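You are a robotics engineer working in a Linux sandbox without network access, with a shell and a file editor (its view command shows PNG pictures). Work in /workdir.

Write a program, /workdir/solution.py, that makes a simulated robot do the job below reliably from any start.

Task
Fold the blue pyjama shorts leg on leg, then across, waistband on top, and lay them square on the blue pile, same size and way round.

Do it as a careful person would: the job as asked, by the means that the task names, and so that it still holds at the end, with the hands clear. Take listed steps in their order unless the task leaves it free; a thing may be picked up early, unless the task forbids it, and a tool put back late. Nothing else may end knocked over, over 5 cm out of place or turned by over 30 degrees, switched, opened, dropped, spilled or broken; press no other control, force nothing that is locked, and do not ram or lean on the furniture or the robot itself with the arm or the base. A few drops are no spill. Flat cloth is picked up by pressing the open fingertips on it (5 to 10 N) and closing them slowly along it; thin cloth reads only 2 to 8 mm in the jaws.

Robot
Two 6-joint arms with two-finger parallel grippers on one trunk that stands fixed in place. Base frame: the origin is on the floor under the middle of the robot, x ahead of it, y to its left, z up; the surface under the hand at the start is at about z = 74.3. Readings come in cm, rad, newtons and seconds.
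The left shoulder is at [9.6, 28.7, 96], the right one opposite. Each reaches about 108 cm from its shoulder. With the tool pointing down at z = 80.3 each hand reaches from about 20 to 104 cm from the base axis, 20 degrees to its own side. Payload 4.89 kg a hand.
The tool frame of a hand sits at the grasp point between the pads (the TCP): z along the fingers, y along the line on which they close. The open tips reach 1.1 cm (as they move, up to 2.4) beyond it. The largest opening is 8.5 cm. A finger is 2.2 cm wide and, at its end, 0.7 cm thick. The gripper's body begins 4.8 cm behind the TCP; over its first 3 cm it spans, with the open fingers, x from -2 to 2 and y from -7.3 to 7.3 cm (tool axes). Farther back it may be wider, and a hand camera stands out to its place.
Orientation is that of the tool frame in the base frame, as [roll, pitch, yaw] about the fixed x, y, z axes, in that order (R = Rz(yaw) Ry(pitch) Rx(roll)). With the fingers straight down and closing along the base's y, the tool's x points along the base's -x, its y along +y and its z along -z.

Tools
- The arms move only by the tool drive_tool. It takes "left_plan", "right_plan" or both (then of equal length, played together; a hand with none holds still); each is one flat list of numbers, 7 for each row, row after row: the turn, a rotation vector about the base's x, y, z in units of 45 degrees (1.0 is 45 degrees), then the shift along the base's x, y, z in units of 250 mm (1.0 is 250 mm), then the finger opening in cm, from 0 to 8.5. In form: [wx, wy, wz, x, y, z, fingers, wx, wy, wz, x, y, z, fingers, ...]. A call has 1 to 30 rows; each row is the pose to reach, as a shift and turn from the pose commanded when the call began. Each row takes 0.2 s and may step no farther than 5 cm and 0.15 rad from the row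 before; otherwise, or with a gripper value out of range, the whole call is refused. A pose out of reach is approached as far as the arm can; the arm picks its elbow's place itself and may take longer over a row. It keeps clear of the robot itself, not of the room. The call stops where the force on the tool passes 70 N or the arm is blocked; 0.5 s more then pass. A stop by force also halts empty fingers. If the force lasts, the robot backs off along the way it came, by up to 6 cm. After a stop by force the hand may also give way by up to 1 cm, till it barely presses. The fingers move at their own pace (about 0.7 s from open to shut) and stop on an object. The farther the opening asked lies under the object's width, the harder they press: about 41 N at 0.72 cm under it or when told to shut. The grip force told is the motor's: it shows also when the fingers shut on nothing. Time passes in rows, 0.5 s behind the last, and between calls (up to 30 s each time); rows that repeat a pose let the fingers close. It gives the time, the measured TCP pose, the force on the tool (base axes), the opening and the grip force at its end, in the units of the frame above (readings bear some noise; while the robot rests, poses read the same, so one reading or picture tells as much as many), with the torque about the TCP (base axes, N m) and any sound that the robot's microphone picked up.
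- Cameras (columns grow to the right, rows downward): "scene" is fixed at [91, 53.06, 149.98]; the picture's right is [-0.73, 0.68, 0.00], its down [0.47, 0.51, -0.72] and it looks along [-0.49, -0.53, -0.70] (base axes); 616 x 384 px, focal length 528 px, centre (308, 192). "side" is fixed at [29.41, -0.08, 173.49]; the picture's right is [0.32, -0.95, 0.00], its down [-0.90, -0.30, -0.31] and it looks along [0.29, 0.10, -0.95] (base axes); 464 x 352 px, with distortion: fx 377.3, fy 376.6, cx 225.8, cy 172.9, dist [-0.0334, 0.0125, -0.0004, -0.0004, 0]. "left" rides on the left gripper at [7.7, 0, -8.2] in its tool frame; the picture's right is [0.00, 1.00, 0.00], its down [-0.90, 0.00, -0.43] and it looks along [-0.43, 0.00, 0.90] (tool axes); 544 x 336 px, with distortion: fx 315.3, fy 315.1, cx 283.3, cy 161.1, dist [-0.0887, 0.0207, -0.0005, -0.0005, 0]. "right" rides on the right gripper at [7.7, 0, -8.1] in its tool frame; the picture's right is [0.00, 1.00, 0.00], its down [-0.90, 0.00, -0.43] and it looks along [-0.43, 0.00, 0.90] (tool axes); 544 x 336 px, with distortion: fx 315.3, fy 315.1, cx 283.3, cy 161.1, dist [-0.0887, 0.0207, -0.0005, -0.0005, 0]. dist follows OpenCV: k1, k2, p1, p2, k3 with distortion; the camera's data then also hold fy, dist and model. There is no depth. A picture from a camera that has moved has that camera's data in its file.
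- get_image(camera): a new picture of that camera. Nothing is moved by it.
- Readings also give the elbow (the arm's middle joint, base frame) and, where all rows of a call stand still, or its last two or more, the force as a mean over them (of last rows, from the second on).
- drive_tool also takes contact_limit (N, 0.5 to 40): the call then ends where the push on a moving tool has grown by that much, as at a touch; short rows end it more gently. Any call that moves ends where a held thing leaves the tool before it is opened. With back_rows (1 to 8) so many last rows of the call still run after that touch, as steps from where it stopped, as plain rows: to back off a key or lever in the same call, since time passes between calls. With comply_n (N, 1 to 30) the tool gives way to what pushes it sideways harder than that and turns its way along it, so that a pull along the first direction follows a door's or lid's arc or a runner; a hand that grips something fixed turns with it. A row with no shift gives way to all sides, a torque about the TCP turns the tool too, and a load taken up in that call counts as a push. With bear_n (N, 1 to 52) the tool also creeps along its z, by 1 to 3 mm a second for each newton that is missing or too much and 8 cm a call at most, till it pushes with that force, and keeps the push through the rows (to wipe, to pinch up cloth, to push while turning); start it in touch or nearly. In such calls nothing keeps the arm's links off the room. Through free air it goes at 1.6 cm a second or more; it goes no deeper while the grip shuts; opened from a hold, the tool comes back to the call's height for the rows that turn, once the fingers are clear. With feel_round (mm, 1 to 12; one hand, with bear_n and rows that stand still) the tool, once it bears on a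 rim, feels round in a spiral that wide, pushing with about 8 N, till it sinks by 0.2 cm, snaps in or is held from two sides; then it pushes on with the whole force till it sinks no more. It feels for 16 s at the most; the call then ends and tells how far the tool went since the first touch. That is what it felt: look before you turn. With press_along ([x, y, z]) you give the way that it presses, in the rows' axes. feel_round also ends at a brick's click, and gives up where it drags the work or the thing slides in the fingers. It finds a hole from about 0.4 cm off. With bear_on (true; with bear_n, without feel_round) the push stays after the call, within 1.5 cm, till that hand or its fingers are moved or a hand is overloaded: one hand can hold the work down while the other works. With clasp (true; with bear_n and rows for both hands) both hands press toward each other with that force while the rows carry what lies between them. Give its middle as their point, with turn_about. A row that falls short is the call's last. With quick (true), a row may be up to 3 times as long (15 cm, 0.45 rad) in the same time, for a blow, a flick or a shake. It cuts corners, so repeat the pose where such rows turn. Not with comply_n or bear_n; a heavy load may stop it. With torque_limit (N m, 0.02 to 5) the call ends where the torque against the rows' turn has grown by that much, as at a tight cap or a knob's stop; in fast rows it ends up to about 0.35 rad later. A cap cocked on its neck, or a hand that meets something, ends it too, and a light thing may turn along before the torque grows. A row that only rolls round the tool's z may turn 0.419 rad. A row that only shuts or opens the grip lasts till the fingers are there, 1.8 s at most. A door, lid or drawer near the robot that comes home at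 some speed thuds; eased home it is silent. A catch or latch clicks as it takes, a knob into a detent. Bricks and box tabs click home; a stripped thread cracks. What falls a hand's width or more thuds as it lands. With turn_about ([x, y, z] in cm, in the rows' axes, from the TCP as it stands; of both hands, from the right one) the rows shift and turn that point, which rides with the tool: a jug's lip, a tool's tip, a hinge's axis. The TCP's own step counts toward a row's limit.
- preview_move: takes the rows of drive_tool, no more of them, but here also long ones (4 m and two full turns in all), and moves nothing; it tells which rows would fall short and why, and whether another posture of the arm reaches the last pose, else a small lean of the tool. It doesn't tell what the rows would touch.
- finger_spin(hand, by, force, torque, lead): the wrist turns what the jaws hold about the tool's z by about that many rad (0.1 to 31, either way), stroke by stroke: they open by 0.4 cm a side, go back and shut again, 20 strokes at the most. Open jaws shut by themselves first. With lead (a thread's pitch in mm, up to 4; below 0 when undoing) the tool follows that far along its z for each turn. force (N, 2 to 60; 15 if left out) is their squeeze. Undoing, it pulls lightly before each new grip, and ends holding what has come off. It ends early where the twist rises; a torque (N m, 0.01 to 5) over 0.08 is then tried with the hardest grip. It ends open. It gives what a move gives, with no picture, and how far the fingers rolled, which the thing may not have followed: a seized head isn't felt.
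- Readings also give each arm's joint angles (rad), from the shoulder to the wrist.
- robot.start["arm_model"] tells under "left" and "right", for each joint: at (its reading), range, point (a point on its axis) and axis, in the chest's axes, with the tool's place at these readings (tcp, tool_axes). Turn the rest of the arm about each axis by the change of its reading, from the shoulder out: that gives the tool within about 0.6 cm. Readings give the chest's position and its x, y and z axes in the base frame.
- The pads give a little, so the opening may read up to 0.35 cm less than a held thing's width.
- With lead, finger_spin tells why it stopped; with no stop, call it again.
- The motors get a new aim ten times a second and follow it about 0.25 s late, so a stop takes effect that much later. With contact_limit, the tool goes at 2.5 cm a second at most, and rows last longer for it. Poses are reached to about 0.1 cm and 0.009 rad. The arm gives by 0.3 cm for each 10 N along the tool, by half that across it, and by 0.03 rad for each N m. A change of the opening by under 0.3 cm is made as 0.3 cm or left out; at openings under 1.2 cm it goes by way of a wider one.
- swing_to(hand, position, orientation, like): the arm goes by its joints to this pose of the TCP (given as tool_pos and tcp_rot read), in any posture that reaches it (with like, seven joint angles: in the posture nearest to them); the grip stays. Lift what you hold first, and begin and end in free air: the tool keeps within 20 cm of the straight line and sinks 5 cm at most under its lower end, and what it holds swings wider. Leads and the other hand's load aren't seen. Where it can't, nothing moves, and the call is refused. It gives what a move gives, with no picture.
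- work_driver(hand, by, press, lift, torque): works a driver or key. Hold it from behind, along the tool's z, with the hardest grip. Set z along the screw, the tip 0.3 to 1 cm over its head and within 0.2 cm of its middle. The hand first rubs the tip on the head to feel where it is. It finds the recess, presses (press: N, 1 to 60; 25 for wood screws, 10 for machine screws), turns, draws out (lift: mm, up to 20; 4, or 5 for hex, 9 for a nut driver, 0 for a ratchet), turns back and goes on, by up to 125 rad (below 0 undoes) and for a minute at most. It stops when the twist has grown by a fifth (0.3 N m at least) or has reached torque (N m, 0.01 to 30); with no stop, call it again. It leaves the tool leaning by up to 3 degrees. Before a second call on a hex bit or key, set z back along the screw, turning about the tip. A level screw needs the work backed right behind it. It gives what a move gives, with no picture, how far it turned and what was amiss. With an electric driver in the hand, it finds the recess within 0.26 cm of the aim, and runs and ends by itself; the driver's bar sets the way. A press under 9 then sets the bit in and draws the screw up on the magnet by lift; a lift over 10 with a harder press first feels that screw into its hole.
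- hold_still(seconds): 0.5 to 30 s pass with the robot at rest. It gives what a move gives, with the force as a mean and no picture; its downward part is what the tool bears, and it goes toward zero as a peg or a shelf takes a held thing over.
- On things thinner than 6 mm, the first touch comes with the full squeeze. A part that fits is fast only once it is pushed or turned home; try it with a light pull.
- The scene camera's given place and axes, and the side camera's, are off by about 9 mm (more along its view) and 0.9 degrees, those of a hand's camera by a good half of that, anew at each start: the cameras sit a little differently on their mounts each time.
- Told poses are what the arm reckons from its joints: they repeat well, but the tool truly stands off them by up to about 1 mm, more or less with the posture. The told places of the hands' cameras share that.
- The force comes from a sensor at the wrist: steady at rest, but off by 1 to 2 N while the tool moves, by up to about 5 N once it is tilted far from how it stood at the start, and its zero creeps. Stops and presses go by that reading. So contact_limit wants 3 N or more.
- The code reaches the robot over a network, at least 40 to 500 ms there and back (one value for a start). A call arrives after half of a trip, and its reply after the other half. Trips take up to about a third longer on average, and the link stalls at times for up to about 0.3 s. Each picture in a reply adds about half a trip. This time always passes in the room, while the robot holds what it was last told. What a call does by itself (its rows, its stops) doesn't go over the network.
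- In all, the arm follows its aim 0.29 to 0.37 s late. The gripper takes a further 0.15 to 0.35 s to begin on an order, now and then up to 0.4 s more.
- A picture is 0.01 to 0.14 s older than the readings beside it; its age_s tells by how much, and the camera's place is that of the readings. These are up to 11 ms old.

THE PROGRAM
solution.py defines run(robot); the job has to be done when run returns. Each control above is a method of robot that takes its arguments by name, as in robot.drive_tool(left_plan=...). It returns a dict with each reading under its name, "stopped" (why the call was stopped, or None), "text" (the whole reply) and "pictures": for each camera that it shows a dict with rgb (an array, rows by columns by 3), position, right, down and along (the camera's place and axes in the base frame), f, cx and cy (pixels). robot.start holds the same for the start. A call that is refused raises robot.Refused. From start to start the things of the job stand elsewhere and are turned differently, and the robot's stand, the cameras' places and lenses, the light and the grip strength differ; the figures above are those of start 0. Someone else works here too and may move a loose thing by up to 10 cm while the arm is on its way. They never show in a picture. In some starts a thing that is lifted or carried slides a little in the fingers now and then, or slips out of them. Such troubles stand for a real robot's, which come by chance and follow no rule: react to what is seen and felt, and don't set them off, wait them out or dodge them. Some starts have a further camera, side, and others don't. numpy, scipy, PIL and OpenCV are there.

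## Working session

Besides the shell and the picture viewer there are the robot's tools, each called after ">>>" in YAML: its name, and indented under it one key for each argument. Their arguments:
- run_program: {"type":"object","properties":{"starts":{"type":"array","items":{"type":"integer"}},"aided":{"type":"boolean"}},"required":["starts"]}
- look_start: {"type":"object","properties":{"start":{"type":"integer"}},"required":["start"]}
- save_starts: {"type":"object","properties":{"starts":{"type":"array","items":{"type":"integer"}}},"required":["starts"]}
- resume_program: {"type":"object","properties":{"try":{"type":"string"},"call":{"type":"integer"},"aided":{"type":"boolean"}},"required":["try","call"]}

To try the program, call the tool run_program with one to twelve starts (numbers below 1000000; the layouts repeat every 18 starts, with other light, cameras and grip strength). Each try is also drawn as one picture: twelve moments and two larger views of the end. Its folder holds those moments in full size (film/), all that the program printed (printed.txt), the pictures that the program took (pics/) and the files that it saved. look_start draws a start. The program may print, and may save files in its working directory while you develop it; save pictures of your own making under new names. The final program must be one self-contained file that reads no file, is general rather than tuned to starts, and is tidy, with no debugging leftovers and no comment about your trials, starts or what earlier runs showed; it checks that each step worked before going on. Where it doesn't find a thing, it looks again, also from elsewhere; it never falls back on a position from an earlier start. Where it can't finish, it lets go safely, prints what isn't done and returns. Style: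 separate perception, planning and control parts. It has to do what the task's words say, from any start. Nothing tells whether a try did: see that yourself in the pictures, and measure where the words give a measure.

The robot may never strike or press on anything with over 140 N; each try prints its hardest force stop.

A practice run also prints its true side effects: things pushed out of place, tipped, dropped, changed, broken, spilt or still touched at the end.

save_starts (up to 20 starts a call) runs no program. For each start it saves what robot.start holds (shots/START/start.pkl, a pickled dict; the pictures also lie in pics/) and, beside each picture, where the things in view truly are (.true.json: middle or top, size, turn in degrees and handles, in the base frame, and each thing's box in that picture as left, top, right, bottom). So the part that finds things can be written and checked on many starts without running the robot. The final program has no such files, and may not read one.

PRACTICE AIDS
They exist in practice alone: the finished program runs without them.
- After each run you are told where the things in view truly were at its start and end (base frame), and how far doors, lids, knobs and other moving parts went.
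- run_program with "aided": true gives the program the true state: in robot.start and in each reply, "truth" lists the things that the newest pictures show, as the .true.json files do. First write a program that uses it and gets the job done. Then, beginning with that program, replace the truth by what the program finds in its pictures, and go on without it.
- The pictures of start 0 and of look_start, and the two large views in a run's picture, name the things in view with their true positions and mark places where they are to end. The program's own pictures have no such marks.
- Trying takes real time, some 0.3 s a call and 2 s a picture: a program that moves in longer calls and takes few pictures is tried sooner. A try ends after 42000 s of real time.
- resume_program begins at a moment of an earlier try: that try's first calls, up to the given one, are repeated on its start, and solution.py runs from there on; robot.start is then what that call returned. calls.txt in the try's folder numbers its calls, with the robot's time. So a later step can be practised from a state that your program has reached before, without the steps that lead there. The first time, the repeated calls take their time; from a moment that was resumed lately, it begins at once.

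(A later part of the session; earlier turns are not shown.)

>>> run_program:
  starts: [0,1,3,5,6,8,9,10,11,12,16,17]
  aided: true

```text
start 0: the program ran to its end; ended at 714 s after 362 calls; force stops 0; side effects: none; picture: runs/032_start0/film.png
truly, at the start (base frame, cm): blue pyjama shorts middle [48.9, 14.0, 76.9], its own corners (two of the hem, then the upper outer ends) [[50.7, 21.9, 74.4], [53.6, 4.5, 74.4], [48.3, 15.0, 76.4], [51.1, 16.3, 77.1]], the middle of its top edge [52.1, 21.6, 76.7], 21% lying open; folded pyjama shorts middle [54.9, -26.2, 76.7], turned -105.0 degrees; folded pyjama shorts middle [53.5, -25.0, 75.1], turned -107.0 degrees; snake plant middle [91.6, 62.7, 99.3], turned -82.0 degrees
truly, at the end (base frame, cm): blue pyjama shorts middle [59.5, 22.6, 75.8], its own corners (two of the hem, then the upper outer ends) [[71.6, 48.7, 75.1], [52.6, -9.9, 78.0], [68.2, 3.3, 74.4], [75.2, 37.2, 75.2]], the middle of its top edge [70.8, 20.0, 74.4], 47% lying open; folded pyjama shorts middle [54.9, -26.2, 76.7], turned -105.0 degrees; folded pyjama shorts middle [53.5, -25.0, 75.1], turned -107.0 degrees
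Beginning again, because leg does not lie neatly on leg.
Beginning again, because the arms have no room for the next move.
Beginning again, because the shorts would not spread.
Beginning again, because the shorts do not lie open.
Setback('the shorts do not lie open')

start 1: the program ran to its end; ended at 338 s after 168 calls; force stops 0; side effects: none; picture: runs/032_start1/film.png
truly, at the start (base frame, cm): blue pyjama shorts middle [50.6, 8.8, 77.1], its own corners (two of the hem, then the upper outer ends) [[52.7, 16.6, 74.6], [55.0, -0.9, 74.6], [50.0, 9.8, 76.6], [52.9, 11.0, 77.3]], the middle of its top edge [54.0, 16.2, 76.9], 21% lying open; folded pyjama shorts middle [59.5, -31.2, 76.9], turned -112.0 degrees; folded pyjama shorts middle [58.8, -29.5, 75.2], turned -115.0 degrees
truly, at the end (base frame, cm): blue pyjama shorts middle [58.3, -29.2, 78.7], its own corners (two of the hem, then the upper outer ends) [[60.0, -46.8, 80.3], [57.1, -44.6, 77.8], [69.3, -38.7, 80.0], [70.7, -38.5, 77.9]], the middle of its top edge [76.6, -23.7, 79.4], 31% lying open; folded pyjama shorts middle [58.9, -31.0, 76.9], turned -112.0 degrees; folded pyjama shorts middle [58.8, -29.5, 75.2], turned -115.0 degrees

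start 3: the program ran to its end; ended at 837 s after 391 calls; force stops 0; side effects: pyjama shorts is still touched; picture: runs/032_start3/film.png
truly, at the start (base frame, cm): blue pyjama shorts middle [63.8, 2.7, 76.5], its own corners (two of the hem, then the upper outer ends) [[66.2, 10.4, 74.0], [67.8, -7.2, 74.0], [63.3, 3.7, 76.0], [66.2, 4.8, 76.7]], the middle of its top edge [67.6, 10.0, 76.3], 21% lying open; folded pyjama shorts middle [67.3, -39.3, 76.3], turned -88.0 degrees; folded pyjama shorts middle [65.3, -39.2, 74.6], turned -91.0 degrees
truly, at the end (base frame, cm): blue pyjama shorts middle [47.4, 13.4, 102.9], its own corners (two of the hem, then the upper outer ends) [[50.6, 18.8, 74.0], [43.9, -9.4, 118.5], [42.6, 28.6, 122.7], [43.2, 23.7, 100.7]], the middle of its top edge [48.0, 22.9, 119.2], 14% lying open
Beginning again, because FORCED.
Beginning again, because the arms have no room for the next move.
Beginning again, because leg does not lie neatly on leg.
Beginning again, because the arms have no room for the next move.
Setback('the shorts would not spread')

start 5: the program ran to its end; ended at 892 s after 433 calls; force stops 0; side effects: pyjama shorts is still touched; picture: runs/032_start5/film.png
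truly, at the start (base frame, cm): blue pyjama shorts middle [60.3, 9.8, 76.0], its own corners (two of the hem, then the upper outer ends) [[63.8, 17.1, 73.5], [62.8, -0.5, 73.5], [60.0, 10.9, 75.5], [63.0, 11.6, 76.2]], the middle of its top edge [65.1, 16.5, 75.8], 21% lying open; folded pyjama shorts middle [67.3, -33.5, 75.8], turned -79.0 degrees; folded pyjama shorts middle [65.3, -33.0, 74.1], turned -82.0 degrees
truly, at the end (base frame, cm): blue pyjama shorts middle [68.5, 27.5, 77.6], its own corners (two of the hem, then the upper outer ends) [[66.4, 5.0, 75.2], [56.9, 21.0, 73.5], [65.0, 50.5, 74.6], [72.5, 40.5, 93.0]], the middle of its top edge [75.6, 43.8, 79.9], 42% lying open
Beginning again, because FORCED.
Beginning again, because the arms have no room for the next move.
Beginning again, because the shorts would not spread.
Beginning again, because the arms have no room for the next move.
Setback('the arms have no room for the next move')

start 6: the program ran to its end; ended at 579 s after 294 calls; force stops 0; side effects: none; picture: runs/032_start6/film.png
truly, at the start (base frame, cm): blue pyjama shorts middle [67.6, -5.0, 75.7], its own corners (two of the hem, then the upper outer ends) [[71.8, 1.9, 73.2], [69.1, -15.5, 73.2], [67.3, -3.8, 75.1], [70.5, -3.5, 75.8]], the middle of its top edge [73.0, 1.2, 75.5], 21% lying open; folded pyjama shorts middle [74.6, -47.4, 75.5], turned -77.0 degrees; folded pyjama shorts middle [72.6, -47.0, 73.8], turned -80.0 degrees
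truly, at the end (base frame, cm): blue pyjama shorts middle [73.6, -2.3, 74.6], its own corners (two of the hem, then the upper outer ends) [[81.1, -22.4, 73.4], [78.5, 35.9, 75.5], [81.5, -2.6, 74.1], [71.8, -26.9, 73.9]], the middle of its top edge [70.4, -13.3, 75.0], 36% lying open; folded pyjama shorts middle [74.6, -47.4, 75.5], turned -77.0 degrees; folded pyjama shorts middle [72.6, -47.0, 73.8], turned -80.0 degrees
Beginning again, because leg does not lie neatly on leg.
Beginning again, because the shorts do not lie open.
Beginning again, because the shorts do not lie open.
Beginning again, because the shorts do not lie open.
Setback('the shorts do not lie open')

start 8: the program ran to its end; ended at 334 s after 168 calls; force stops 0; side effects: none; picture: runs/032_start8/film.png
truly, at the start (base frame, cm): blue pyjama shorts middle [60.2, 6.2, 76.7], its own corners (two of the hem, then the upper outer ends) [[61.1, 14.2, 74.2], [66.0, -2.7, 74.2], [59.5, 7.1, 76.2], [62.2, 8.8, 76.9]], the middle of its top edge [62.5, 14.1, 76.5], 21% lying open; folded pyjama shorts middle [76.3, -35.8, 76.5], turned -78.0 degrees; folded pyjama shorts middle [74.4, -36.0, 74.9], turned -80.0 degrees
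truly, at the end (base frame, cm): blue pyjama shorts middle [74.2, -33.8, 78.3], its own corners (two of the hem, then the upper outer ends) [[84.9, -44.9, 77.5], [82.8, -47.9, 78.2], [89.7, -36.7, 79.0], [89.7, -35.7, 77.5]], the middle of its top edge [85.9, -18.4, 79.4], 30% lying open; folded pyjama shorts middle [76.3, -35.8, 76.5], turned -78.0 degrees; folded pyjama shorts middle [74.4, -36.0, 74.9], turned -80.0 degrees

start 9: the program ran to its end; ended at 695 s after 349 calls; force stops 0; side effects: none; picture: runs/032_start9/film.png
truly, at the start (base frame, cm): blue pyjama shorts middle [56.2, 5.1, 75.7], its own corners (two of the hem, then the upper outer ends) [[58.8, 12.7, 73.2], [60.0, -4.9, 73.2], [55.7, 6.1, 75.2], [58.7, 7.1, 75.9]], the middle of its top edge [60.1, 12.3, 75.5], 21% lying open; folded pyjama shorts middle [71.1, -30.6, 75.5], turned -79.0 degrees; folded pyjama shorts middle [69.3, -30.8, 73.8], turned -81.0 degrees
truly, at the end (base frame, cm): blue pyjama shorts middle [67.7, 17.0, 74.4], its own corners (two of the hem, then the upper outer ends) [[64.4, -11.7, 73.9], [64.6, 47.6, 75.4], [85.4, 33.0, 73.2], [82.5, -0.4, 73.9]], the middle of its top edge [85.2, 16.6, 73.2], 55% lying open; folded pyjama shorts middle [70.5, -30.7, 75.5], turned -78.0 degrees; folded pyjama shorts middle [69.3, -30.8, 73.8], turned -81.0 degrees
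Beginning again, because FORCED.
Beginning again, because the arms have no room for the next move.
Beginning again, because the shorts would not spread.
Enough()

start 10: the program ran to its end; ended at 739 s after 312 calls; force stops 0; side effects: none; picture: runs/032_start10/film.png
truly, at the start (base frame, cm): blue pyjama shorts middle [48.5, 7.2, 76.1], its own corners (two of the hem, then the upper outer ends) [[50.5, 15.1, 73.6], [53.0, -2.4, 73.6], [47.9, 8.3, 75.6], [50.8, 9.5, 76.3]], the middle of its top edge [51.8, 14.8, 75.9], 21% lying open; folded pyjama shorts middle [58.7, -32.2, 75.9], turned -102.0 degrees; folded pyjama shorts middle [57.5, -30.9, 74.2], turned -105.0 degrees
truly, at the end (base frame, cm): blue pyjama shorts middle [57.1, 15.1, 74.9], its own corners (two of the hem, then the upper outer ends) [[47.1, -14.3, 75.1], [60.6, 46.4, 76.8], [69.4, 27.9, 74.2], [65.1, -4.2, 75.4]], the middle of its top edge [69.9, 14.0, 73.6], 42% lying open; folded pyjama shorts middle [58.7, -32.2, 75.9], turned -102.0 degrees; folded pyjama shorts middle [57.5, -30.9, 74.2], turned -105.0 degrees
Beginning again, because FORCED.
Beginning again, because there is no cloth in the left hand.
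Beginning again, because the shorts do not lie open.
Beginning again, because the shorts do not lie open.
Setback('the shorts do not lie open')

start 11: the program ran to its end; ended at 807 s after 423 calls; force stops 0; side effects: none; picture: runs/032_start11/film.png
truly, at the start (base frame, cm): blue pyjama shorts middle [63.8, 4.4, 76.3], its own corners (two of the hem, then the upper outer ends) [[67.4, 11.7, 73.8], [66.2, -5.9, 73.8], [63.4, 5.6, 75.7], [66.5, 6.2, 76.4]], the middle of its top edge [68.6, 11.1, 76.1], 21% lying open; folded pyjama shorts middle [73.5, -29.9, 76.1], turned -89.0 degrees; folded pyjama shorts middle [71.6, -30.2, 74.4], turned -91.0 degrees
truly, at the end (base frame, cm): blue pyjama shorts middle [67.8, 14.7, 75.1], its own corners (two of the hem, then the upper outer ends) [[72.5, 46.4, 75.3], [68.2, -9.3, 75.8], [71.7, -3.6, 74.6], [79.7, 29.2, 74.0]], the middle of its top edge [75.9, 11.4, 74.0], 41% lying open; folded pyjama shorts middle [71.6, -30.4, 76.1], turned -87.0 degrees; folded pyjama shorts middle [71.4, -30.4, 74.4], turned -91.0 degrees
Beginning again, because the shorts do not lie square on the pile.
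Beginning again, because the shorts would not spread.
Beginning again, because the shorts do not lie open.
Beginning again, because the shorts do not lie open.
Setback('the shorts do not lie open')

start 12: the program ran to its end; ended at 303 s after 155 calls; force stops 0; side effects: none; picture: runs/032_start12/film.png
truly, at the start (base frame, cm): blue pyjama shorts middle [72.2, 4.9, 76.2], its own corners (two of the hem, then the upper outer ends) [[76.2, 11.9, 73.7], [73.9, -5.6, 73.7], [71.9, 6.0, 75.7], [75.0, 6.4, 76.4]], the middle of its top edge [77.4, 11.2, 76.0], 21% lying open; folded pyjama shorts middle [81.1, -31.4, 76.0], turned -84.0 degrees; folded pyjama shorts middle [79.2, -31.8, 74.4], turned -87.0 degrees
truly, at the end (base frame, cm): blue pyjama shorts middle [79.7, -29.1, 77.9], its own corners (two of the hem, then the upper outer ends) [[88.2, -39.2, 78.0], [88.1, -44.5, 77.6], [94.3, -33.1, 79.4], [95.2, -30.8, 77.2]], the middle of its top edge [92.4, -15.3, 79.6], 30% lying open; folded pyjama shorts middle [80.6, -31.4, 76.0], turned -84.0 degrees; folded pyjama shorts middle [78.6, -31.8, 74.4], turned -87.0 degrees

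start 16: the program ran to its end; ended at 304 s after 141 calls; force stops 0; side effects: none; picture: runs/032_start16/film.png
truly, at the start (base frame, cm): blue pyjama shorts middle [60.5, 29.6, 76.2], its own corners (two of the hem, then the upper outer ends) [[63.9, 36.9, 73.7], [63.2, 19.3, 73.7], [60.1, 30.7, 75.7], [63.2, 31.4, 76.4]], the middle of its top edge [65.2, 36.3, 76.0], 21% lying open; folded pyjama shorts middle [70.8, -6.0, 76.0], turned -104.0 degrees; folded pyjama shorts middle [69.5, -4.8, 74.3], turned -106.0 degrees
truly, at the end (base frame, cm): blue pyjama shorts middle [69.3, -3.8, 77.8], its own corners (two of the hem, then the upper outer ends) [[72.6, -18.6, 78.5], [74.5, -21.0, 77.6], [80.3, -11.8, 79.9], [84.1, -10.6, 77.5]], the middle of its top edge [85.6, 5.0, 79.7], 30% lying open; folded pyjama shorts middle [70.8, -6.0, 76.0], turned -104.0 degrees; folded pyjama shorts middle [69.5, -4.8, 74.3], turned -106.0 degrees

start 17: the program ran to its end; ended at 270 s after 142 calls; force stops 0; side effects: none; picture: runs/032_start17/film.png
truly, at the start (base frame, cm): blue pyjama shorts middle [74.1, 1.3, 76.8], its own corners (two of the hem, then the upper outer ends) [[78.1, 8.3, 74.3], [75.7, -9.2, 74.3], [73.8, 2.4, 76.2], [76.9, 2.9, 76.9]], the middle of its top edge [79.3, 7.6, 76.6], 21% lying open; folded pyjama shorts middle [80.2, -40.3, 76.6], turned -98.0 degrees; folded pyjama shorts middle [78.2, -39.8, 74.9], turned -101.0 degrees
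truly, at the end (base frame, cm): blue pyjama shorts middle [77.7, -38.6, 78.5], its own corners (two of the hem, then the upper outer ends) [[81.2, -54.6, 78.4], [80.4, -51.9, 77.5], [90.1, -45.8, 80.5], [92.6, -43.8, 77.5]], the middle of its top edge [94.4, -29.6, 78.9], 30% lying open; folded pyjama shorts middle [80.2, -40.3, 76.6], turned -98.0 degrees; folded pyjama shorts middle [78.2, -39.8, 74.9], turned -101.0 degrees; succulent middle [105.6, -70.0, 79.4], turned -107.0 degrees
```

```bash
cd /workdir; ls dev; wc -l dev/src/*
```

```text
a.txt
b.txt
base.py
chain.py
core.py
dry.py
e1.py
e10.py
e11.py
e12.py
e13.py
e14.py
e15.py
e2.py
e3.py
e4.py
e5.py
e6.py
e7.py
e8.py
e9.py
ed.py
fin.py
hook.py
last.py
lay.pkl
lg.py
lib.py
lib2.py
m.jpg
m.py
m1.jpg
mk.py
mkr.py
o.py
ort.py
p.py
raw.py
scene0.jpg
scene1.jpg
sd.py
sheet.py
side0.jpg
side1.jpg
src
src_009
src_011
src_029
src_030
t1.py
t2.py
t3.py
t4.py
t5.py
t6.py
t7.py
t8.py
t9.py
tail.py
truths.py
vis.py
why.py
x.py
x2.py
  169 dev/src/1_model.py
  342 dev/src/2_perception.py
  323 dev/src/3_planning.py
  143 dev/src/4_control.py
  312 dev/src/5_task.py
 1289 total
```

```bash
cd /workdir/dev; cat src/1_model.py src/2_perception.py
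```

```text
"""Fold the pyjama shorts leg on leg, then across, and lay them on the pile.

Lengths are in cm, angles in degrees, forces in newtons; places are in the base frame.
"""
from contextlib import suppress
from dataclasses import dataclass
from itertools import product

import cv2
import numpy as np
from scipy.optimize import least_squares
from scipy.spatial import cKDTree
from scipy.spatial.transform import Rotation

HANDS = ("left", "right")
OTHER = {"left": "right", "right": "left"}
SIDE = {"left": 1, "right": -1}


class Setback(Exception):
    """A step did not have the effect that it should have had."""


class NotInView(Setback):
    """No picture shows what was looked for."""


# ======================================================================================
# Geometry, and models of the garment and the robot
# ======================================================================================

def unit(v):
    return v / np.linalg.norm(v, axis=-1, keepdims=True)


def distance(p, q):
    return np.linalg.norm(np.subtract(p, q), axis=-1)


def toward(angle):
    return np.array([np.cos(np.radians(angle)), np.sin(np.radians(angle))])


def bearing(v):
    return np.degrees(np.arctan2(v[1], v[0]))


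def wrap(angle, about=0.0):
    return (angle - about + 180) % 360 - 180 + about


@dataclass
class Frame:
    """A place and a heading on the table. Its axes are 'ahead' and 'left'."""
    origin: np.ndarray
    heading: float

    @property
    def axes(self):
        return np.array([toward(self.heading), toward(self.heading + 90)])

    def world(self, points):
        return self.origin + np.asarray(points) @ self.axes

    def local(self, points):
        return (points - self.origin) @ self.axes.T

    def moved(self, ahead, left=0.0, turn=0.0):
        return Frame(self.world((ahead, left)), self.heading + turn)

    def blend(self, other, share):
        return Frame(self.origin + share * (other.origin - self.origin),
                     self.heading + share * wrap(other.heading - self.heading))


def trace(polygon, spacing=0.2):
    """Evenly spaced points round a polygon."""
    return np.vstack([np.linspace(p, q, int(distance(p, q) / spacing) + 1, endpoint=False)
                      for p, q in zip(polygon, np.roll(polygon, -1, axis=0))])


# The outline of folded shorts, from the corner where the waistband meets the lengthwise fold.
# 'Ahead' points from the cross fold to the waistband.
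FOLDED = np.array([(0, 0), (-0.2, -19.1), (-4, -19.2), (-7.2, -21), (-7.1, -28.7), (-8.4, -30.3),
                   (-23.5, -29), (-27, -27.4), (-27.5, -25), (-26.6, 0.2)])
FOLDED_MIDDLE = (-13.5, -15.2)
FOLDED_WIDTH = 31.0
PILE_HEIGHT = 3.0
LENGTH = 47.0           # from the waistband to the hems
CROSS_FOLD = 26.5       # from the waistband
HEM_TO_HEM = 64.0       # between the hands, when they hold the outer hem corners taut

# A pose is an array: the point between the fingertips, the yaw (at 0 the camera is on the
# robot's side of the hand), the lean (where the fingers point, as a level vector in degrees)
# and the opening.
XY, Z, TIP, YAW, LEAN, GAP = slice(0, 2), 2, slice(0, 3), 3, slice(4, 6), 6
OPEN = 8.5
DOWN = np.diag([-1.0, 1.0, -1.0])
CAMERA = np.array([7.7, 0.0, -8.2])
ARM_BASE = {hand: np.array([6.0, 42.0 * SIDE[hand], 96.0]) for hand in HANDS}
UPPER_ARM, FOREARM, WRIST_OFFSET, WRIST_LINK, TOOL_LENGTH = 42.5, 39.2, 13.4, 10.0, 24.2


def pose(xy, z, yaw, lean=(0, 0), gap=0.0):
    return np.array([*xy, z, yaw, *lean, gap], float)


def shifted(old, by=(0, 0), up=0.0, gap=None):
    return pose(old[XY] + by, old[Z] + up, old[YAW], old[LEAN], old[GAP] if gap is None else gap)


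def tip_reach(gap):
    """How far the fingertips stand beyond the TCP; they swing on a parallel linkage."""
    return np.sqrt(5.7 ** 2 - (gap / 2 - 0.6) ** 2) - 3.3


def lean_matrix(lean):
    return Rotation.from_rotvec(lean @ [[0, -1, 0], [1, 0, 0]], degrees=True).as_matrix()


def tool_frame(poses):
    """TCP and tool axes of one pose or of many."""
    yaw = Rotation.from_rotvec(poses[..., YAW, None] * [0, 0, 1], degrees=True).as_matrix()
    axes = lean_matrix(poses[..., LEAN]) @ yaw @ DOWN
    return poses[..., TIP] - axes[..., 2] * tip_reach(poses[..., GAP, None]), axes


def arm_bearing(hand, xy):
    """Direction of the plane in which an arm bends when its wrist is over xy."""
    way = (xy - ARM_BASE[hand][XY]).T
    return bearing(way) + SIDE[hand] * np.degrees(np.arcsin(np.minimum(1, WRIST_OFFSET / np.hypot(*way))))


def pose_of_tool(hand, tcp, axes, gap):
    fingers = axes[:, 2]
    lean = toward(bearing(fingers)) * np.degrees(np.arccos(np.clip(-fingers[Z], -1, 1)))
    yaw = bearing(-(lean_matrix(lean).T @ axes)[:, 0])
    tip = tcp + fingers * tip_reach(gap)
    return pose(tip[XY], tip[Z], wrap(yaw, arm_bearing(hand, tip[XY])), lean, gap)


class Posture:
    """An arm at a series of poses: its stretch, its wrist roll, and its body as balls."""

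    def __init__(self, hand, poses):
        tcp, axes = tool_frame(np.atleast_2d(poses))
        base, fingers, up = ARM_BASE[hand], axes[..., 2], np.array([0.0, 0.0, 1.0])
        wrist = tcp - TOOL_LENGTH * fingers
        out = np.c_[toward(arm_bearing(hand, wrist[:, XY])).T, np.zeros(len(wrist))]
        outboard = SIDE[hand] * np.cross(up, out)
        link = SIDE[hand] * unit(np.cross(fingers, outboard))
        knuckle = wrist - WRIST_LINK * link
        cuff = knuckle + WRIST_OFFSET * outboard
        self.stretch = distance(cuff, base)
        self.roll = np.degrees(np.arctan2((link * axes[..., 1]).sum(1), -(link * axes[..., 0]).sum(1)))
        bend = (UPPER_ARM ** 2 + self.stretch ** 2 - FOREARM ** 2) / (2 * UPPER_ARM * self.stretch)
        rise = np.arcsin((cuff - base)[:, Z] / self.stretch) + np.arccos(np.clip(bend, -1, 1))
        elbow = base + UPPER_ARM * (np.cos(rise)[:, None] * out + np.sin(rise)[:, None] * up)
        camera = tcp + axes @ CAMERA
        links = [(base - WRIST_OFFSET * outboard, elbow - WRIST_OFFSET * outboard, 6.0, 9),
                 (elbow - (WRIST_OFFSET + 2) * outboard, elbow, 6.0, 4),
                 (elbow, cuff, 5.0, 9),
                 (cuff + 2 * outboard, knuckle, 4.5, 4),
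                 (knuckle - 2 * link, wrist, 4.5, 4),
                 (wrist - 2 * fingers, tcp - 9 * fingers, 4.5, 5),
                 (tcp + axes @ [0, -5, -6], tcp + axes @ [0, 5, -6], 2.5, 4),
                 (camera, camera - 2 * fingers, 3.0, 2)]
        self.balls = np.concatenate([np.linspace(p, q, n, axis=1) for p, q, _, n in links], axis=1)
        self.radii = np.concatenate([np.full(n, radius) for _, _, radius, n in links])


# ======================================================================================
# Perception
# ======================================================================================

def disc(radius):
    return cv2.getStructuringElement(cv2.MORPH_ELLIPSE, (2 * radius + 1, 2 * radius + 1))


def grid(low, high, cell):
    x, y = np.meshgrid(np.arange(low[0], high[0], cell), np.arange(low[1], high[1], cell),
                       indexing="ij")
    return np.dstack([x, y])


class View:
    """A picture from a hand camera: where it shows cloth, and where the robot is in the way."""

    def __init__(self, picture, hand, poses, mount):
        self.lens = np.array([[picture["f"], 0, picture["cx"]],
                              [0, picture.get("fy", picture["f"]), picture["cy"]], [0, 0, 1]], float)
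        self.distortion = np.array(picture.get("dist", np.zeros(5)), float)
        self.told_eye = np.array(picture["position"], float)
        self.told_axes = np.column_stack([picture[k] for k in ("right", "down", "along")])
        self.correct(mount)
        self.hand = hand
        rgb = cv2.GaussianBlur(picture["rgb"].astype(np.float32), (0, 0), 0.8)
        pale = rgb[rgb[..., 0] >= np.percentile(rgb[..., 0], 90)]
        self.rgb = rgb / np.median(pale, axis=0)
        red, blue = self.rgb[..., 0], self.rgb[..., 2]
        self.cloth = cv2.morphologyEx(np.uint8(blue - red > 0.16 * (blue + red + 0.05)),
                                      cv2.MORPH_OPEN, disc(1))
        self.clear = self._clear_of_robot(hand, poses, doubt=0.4 if mount.any() else 0.8)

    def correct(self, mount):
        """Allow for the camera's shift and turn on its mount."""
        self.eye = self.told_eye + self.told_axes @ mount[:3]
        self.axes = self.told_axes @ Rotation.from_rotvec(mount[3:], degrees=True).as_matrix()

    def _clear_of_robot(self, hand, poses, doubt):
        clear = np.zeros_like(self.cloth)
        clear[2:-2, 2:-2] = 1
        tcp, axes = tool_frame(poses[hand])
        gap = poses[hand][GAP]
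        for side in (1, -1):
            finger = [(x, side * (gap / 2 + y), z)
                      for z, half, thick in ((tip_reach(gap) + doubt, 1.1, 1.0), (-5, 1.8, 3.2))
                      for x in (-half - doubt, half + doubt) for y in (-doubt, thick + doubt)]
            pixels = self.project(tcp + finger @ axes.T)
            cv2.fillConvexPoly(clear, cv2.convexHull(pixels.astype(np.int32)), 0)
        arm = Posture(OTHER[hand], poses[OTHER[hand]])
        shell = unit(np.array([d for d in product((-1.0, 0, 1), repeat=3) if any(d)]))
        for ball, radius in zip(arm.balls[0], arm.radii + 1):
            if (ball - self.eye) @ self.axes[:, 2] > radius + 3:
                pixels = self.project(ball + radius * shell)
                cv2.fillConvexPoly(clear, cv2.convexHull(pixels.astype(np.int32)), 0)
        return clear

    def project(self, points):
        seen = (points - self.eye) @ self.axes
        x, y = np.moveaxis(np.clip(seen[..., :2] / np.maximum(seen[..., 2:], 1e-3), -2, 2), -1, 0)
        k1, k2, p1, p2, k3 = self.distortion
        r = x * x + y * y
        gain = 1 + r * (k1 + r * (k2 + r * k3))
        bent = np.stack([x * gain + 2 * p1 * x * y + p2 * (r + 2 * x * x),
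                         y * gain + 2 * p2 * x * y + p1 * (r + 2 * y * y)], axis=-1)
        return bent * self.lens.diagonal()[:2] + self.lens[:2, 2]

    def sample(self, image, places, z):
        """The image's values at a grid of places on the level z."""
        pixels = self.project(np.dstack([places, np.full(places.shape[:2], z)]))
        return cv2.remap(np.float32(image), np.float32(pixels), None, cv2.INTER_LINEAR)

    def edge_rays(self):
        """Rays in the camera's axes to the visible edges of cloth."""
        edge = self.cloth - cv2.erode(self.cloth, disc(1))
        rows, columns = np.nonzero(edge & cv2.erode(self.clear, disc(2)))
        if len(rows) < 50:
            return np.empty((0, 3))
        flat = cv2.undistortPoints(np.float64(np.c_[columns, rows])[:, None], self.lens, self.distortion)
        return np.c_[flat[:, 0], np.ones(len(flat))]

    def locate(self, rays, z):
        rays = rays @ self.axes.T
        return self.eye[XY] + rays[:, XY] * (z - self.eye[Z]) / rays[:, Z, None]


def estimate_mount(groups, z):
    """A camera's error on its mount. The views of a group share their eye, so they must agree."""
    groups = [[(view, view.edge_rays()) for view in group] for group in groups]
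    pairs = [(a, b) for group in groups for a, b in product(group, group)
             if a is not b and len(a[1]) and len(b[1])]
    mount = np.zeros(6)

    def misfit(trial, matches):
        errors = [trial / 0.5]
        for view, rays, other, other_rays, normals in matches:
            view.correct(trial)
            other.correct(trial)
            errors.append(3 * ((view.locate(rays, z) - other.locate(other_rays, z)) * normals).sum(1))
        return np.concatenate(errors)

    for gate in (2.5, 1.5, 0.8, 0.4, 0.25):
        matches = []
        for (view, rays), (other, other_rays) in pairs:
            view.correct(mount)
            other.correct(mount)
            points, edge = view.locate(rays[::4], z), other.locate(other_rays, z)
            gaps, near = cKDTree(edge).query(points, k=12)
            shared = other.sample(other.clear, points[None], z)[0] > 0.9
            good = shared & (gaps[:, 0] < gate)
            if good.sum() < 0.4 * shared.sum() - 5:
                raise Setback("the pictures for the calibration disagree")
            spread = edge[near[good]] - edge[near[good]].mean(1, keepdims=True)
            normals = np.linalg.eigh(spread.transpose(0, 2, 1) @ spread)[1][..., 0]
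            matches.append((view, rays[::4][good], other, other_rays[near[good, 0]], normals))
        mount = least_squares(misfit, mount, args=(matches,)).x
    return mount


@dataclass
class Corner:
    tip: np.ndarray
    inward: float       # bearing of the bisector
    angle: float        # between the two edges

    def inset(self, depth):
        return self.tip + depth * toward(self.inward)


@dataclass
class Patch:
    """A connected piece of cloth as seen from above."""
    points: np.ndarray  # fill it, one to a cell
    edge: np.ndarray    # those on its visible outline
    whole: bool         # no part of the outline is hidden
    CELL = 0.2

    @property
    def area(self):
        return len(self.points) * self.CELL ** 2

    @property
    def middle(self):
        return self.points.mean(0)

    def corner(self, outward, near=None, within=14):
        """The corner that stands out farthest along a bearing."""
        points = self.points if near is None else self.points[distance(self.points, near) < within]
        if len(points) == 0:
            raise Setback("the corner is not where it was")
        for _ in range(2):
            extent = points @ toward(outward)
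            tip = points[(extent > extent.max() - 0.3) & (distance(points, points[extent.argmax()]) < 2)].mean(0)
            around = self.points[distance(self.points, tip) < 6]
            outward = bearing(tip - around.mean(0))
            points = around[distance(around, tip) < 3]
        return Corner(tip, wrap(outward + 180), 360 * len(around) * self.CELL ** 2 / (np.pi * 6 ** 2))

    def sharp_corner(self, outward):
        """Likewise, but where a plain edge faces that way, one of its ends."""
        return min((self.corner(outward + turn) for turn in (0, 20, -20, 40, -40)),
                   key=lambda corner: max(corner.angle, 135))


def find_patches(views, z, middle, radius, without=None):
    """The pieces of cloth round a place, largest first; a polygon may be left out."""
    low = np.asarray(middle) - radius
    places = grid(low, low + 2 * np.asarray(radius), Patch.CELL)
    votes, weights = np.zeros(places.shape[:2]), np.zeros(places.shape[:2])
    for view in views:
        cloth, clear = np.moveaxis(view.sample(np.dstack([view.cloth, view.clear]), places, z), -1, 0)
        slant = distance(places, view.eye[XY]) / (view.eye[Z] - z)
        weight = (clear > 0.99) / (0.1 + slant ** 2) ** 2
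        votes += weight * cloth
        weights += weight
    mask = np.uint8(votes > weights / 2)
    if without is not None:
        cv2.fillPoly(mask, [np.int32((without - low)[:, ::-1] / Patch.CELL)], 0)
    mask = cv2.morphologyEx(mask, cv2.MORPH_OPEN, disc(1))
    hidden = cv2.dilate(np.uint8(weights == 0), disc(2), borderType=cv2.BORDER_CONSTANT, borderValue=1)
    patches = []
    for contour in cv2.findContours(mask, cv2.RETR_EXTERNAL, cv2.CHAIN_APPROX_NONE)[0]:
        if cv2.contourArea(contour) * Patch.CELL ** 2 > 20:
            inside = cv2.drawContours(np.zeros_like(mask), [contour], 0, 1, cv2.FILLED) & mask
            rim = contour[:, 0, 1], contour[:, 0, 0]
            seen = hidden[rim] == 0
            patches.append(Patch(places[inside > 0], places[rim][seen], seen.mean() > 0.98))
    return sorted(patches, key=lambda patch: -patch.area)


def fit_outline(outline, patch, headings=range(0, 360, 30)):
    """The frame that lays a model outline best on a patch, and the mean gap that remains."""
    model, edge = trace(outline, 0.7), cKDTree(patch.edge)
    fits = []
    for heading in headings:
        frame = Frame(np.zeros(2), heading)
        frame.origin = patch.middle - frame.world(model.mean(0))
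        for scale in np.geomspace(6, 0.5, 30):
            gaps, near = edge.query(frame.world(model))
            weight = 1 / (1 + (gaps / scale) ** 2)
            centre, target = (np.average(p, axis=0, weights=weight) for p in (model, patch.edge[near]))
            m = (weight * (model - centre).T) @ (patch.edge[near] - target)
            frame = Frame(np.zeros(2), bearing([m[0, 0] + m[1, 1], m[0, 1] - m[1, 0]]))
            frame.origin = target - frame.world(centre)
        fits.append((frame, np.minimum(gaps, 3).mean()))
    return min(fits, key=lambda fit: fit[1])


def find_pile(views, z, near):
    """The frame of the pile's outline, or None if no patch near that place has it."""
    fits = [fit_outline(FOLDED, patch) for patch in find_patches(views, z, near, (32, 32)) if patch.area > 500]
    log("pilefit", [fit[1] for fit in fits])
    return next((frame for frame, misfit in fits if misfit < 0.8), None)


def find_pinch_spots(shorts, heading):
    """Places well inside a heap, from its far left to its middle."""
    depth = cKDTree(shorts.edge).query(shorts.points)[0]
    inner = shorts.points[depth >= min(2, depth.max())]
    spots = Frame(shorts.middle, heading).world([(4, 6), (3, 4), (0, 0)])
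    return inner[cKDTree(inner).query(spots)[1]]


def find_outer_hems(shorts, heading):
    """The outer hem corners of spread shorts. If no waistband lies ahead, the corner there is one of them."""
    corners = {hand: shorts.corner(heading + 118 * SIDE[hand]) for hand in HANDS}
    if not find_waistband(shorts, heading):
        apex = shorts.sharp_corner(heading)
        corners[min(HANDS, key=lambda hand: distance(corners[hand].tip, apex.tip))] = apex
    return corners


def find_waistband(shorts, heading):
    """The frame at the top of the open shorts' line of symmetry, or None if no waistband lies there."""
    outline, best, axis = cKDTree(shorts.edge), 0.8, None
    for turn in np.arange(-36, 37, 1.5):
        frame = Frame(shorts.middle, heading + turn)
        edge = frame.local(shorts.edge[::3])
        band, hips, rim = (edge[edge[:, 0] > edge[:, 0].max() - depth] for depth in (3.5, 8, 12))
        if np.ptp(band[:, 1]) < 27 or not 33 < np.ptp(hips[:, 1]) < 48:
            continue
        for left in (rim[:, 1].min() + rim[:, 1].max()) / 2 + np.arange(-1.5, 1.6, 0.25):
            misfit = np.minimum(outline.query(frame.world(rim * (1, -1) + (0, 2 * left)))[0], 1.5).mean()
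            if misfit < best:
                best, axis = misfit, frame.moved(0, left)
    if not axis:
        return None
    along, across = axis.local(shorts.points).T
    return axis.moved(along[np.abs(across) < 3].max())


def find_inner_hems(shorts, waist):
    """The inner corners of the parted legs' hems, or None unless both stand out below the crotch."""
    along, across = waist.local(shorts.points).T
    crotch = along[np.abs(across) < 2].min()
    corners = {}
    for hand in HANDS:
        side = SIDE[hand] * across
        depth = np.where((side > 4) & (side < 24), crotch - along - 0.15 * (side - 15), 0)
        corners[hand] = shorts.corner(waist.heading + 180, shorts.points[depth.argmax()], within=3)
        log("inner", depth.max(), waist.local(corners[hand].tip), wrap(corners[hand].inward - waist.heading), corners[hand].angle)
        if waist.local(corners[hand].tip)[0] > crotch - 2.5 or corners[hand].angle > 155:
            return None
    return corners


def find_joined_hems(shorts, joint):
    """The point between those corners, or None unless they lie side by side round a frame."""
    local, tips = joint.local(shorts.points), []
    for side in (1, -1):
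        near = local[(side * local[:, 1] > 0) & (np.abs(local).max(1) < 8)]
        if len(near) == 0:
            return None
        tips.append(near[(near @ (1, 0.5 * side)).argmin()])
    left, right = tips
    log("# tips", left.round(1), right.round(1))
    if abs(left[0] - right[0]) > 3.5 or left[1] - right[1] > 7:
        return None
    return joint.world((max(left[0], right[0]), (left[1] + right[1]) / 2))


def find_long_fold(shorts, heading):
    """The frame at the waist end of the fold, or None unless the shorts lie neatly leg on leg."""
    top, bottom = (shorts.corner(heading + turn).tip for turn in (45, 135))
    fold = Frame(top, bearing(top - bottom))
    along, across = fold.local(shorts.points).T
    log("# halved", round(shorts.area), distance(top, bottom).round(1))
    if not (1070 < shorts.area < 1340 and 42 < distance(top, bottom) < 51):
        return None
    hollow = -min(across[np.abs(along + way) < 1].max() for way in range(3, 40, 3))
    log("#", hollow.round(1), np.ptp(across[along > -4]).round(1), np.ptp(across).round(1))
    return fold if hollow < 2 and 16.5 < np.ptp(across[along > -4]) < 23 and 25 < np.ptp(across) < 31 else None


def lies_square(stack, pile):
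    """Whether the outline of pile and shorts together is still that of the pile."""
    outline = pile.local(stack.edge)
    beyond = np.r_[outline.max(0) - FOLDED.max(0), FOLDED.min(0) - outline.min(0)]
    log("# beyond", beyond.round(1))
    return np.abs(beyond).max() < 2.8


def find_table_edges(views, z, inside):
    """The table's front edge as a frame that points across the table, and the table's depth."""
    places = grid((5, inside[1] - 50), (150, inside[1] + 50), 0.5)
    front, back = [], []
    for view in views:
        usable = view.clear & (1 - cv2.dilate(view.cloth, disc(14)))
        shade, seen = np.moveaxis(view.sample(np.dstack([view.rgb[..., 2], usable]), places, z), -1, 0)
        step = np.abs(np.log((shade[4:] + 0.02) / (shade[:-4] + 0.02))) > 0.2
        step &= (seen[4:] > 0.99) & (seen[:-4] > 0.99)
        for column in range(places.shape[1]):
            hits = places[2:-2, column][step[:, column]]
            front.extend(hits[hits[:, 0] < inside[0]][-1:] - [1, 0])
            back.extend(hits[hits[:, 0] > inside[0]][:1] + [1, 0])
    if min(len(front), len(back)) < 60:
        raise Setback("the table's edges are not in view")

    def best_line(points, heading):
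        offsets = np.sort(np.array(points) @ toward(heading))
        counts = np.searchsorted(offsets, offsets + 1.5) - np.arange(len(offsets))
        return counts.max(), heading, offsets[counts.argmax() + counts.max() // 2]

    _, heading, offset = max(best_line(front, heading) for heading in np.arange(-30, 30, 0.5))
    return Frame(offset * toward(heading), heading), best_line(back, heading)[2] - offset


def find_plants(views, z, front, depth):
    """Places on the table above which every view that covers them shows leaves."""
    places = front.world(grid((0, -110), (depth, 130), 1.0))
    free = np.zeros(places.shape[:2], bool)
    leafy = {hand: free.copy() for hand in HANDS}
    for view in views:
        red, green, blue = np.moveaxis(cv2.blur(view.rgb, (5, 5)), -1, 0)
        leaves = np.uint8((green > 1.25 * blue) & (green > red) & (blue < 0.3))
        leaves = cv2.dilate(cv2.morphologyEx(leaves, cv2.MORPH_OPEN, disc(1)), disc(6))
        hit, seen = np.moveaxis(view.sample(np.dstack([leaves, view.clear]), places, z + 20), -1, 0)
        leafy[view.hand] |= (seen > 0.99) & (hit > 0.5)
        free |= (seen > 0.99) & (hit < 0.5)
    return places[leafy["left"] & leafy["right"] & ~free]
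```

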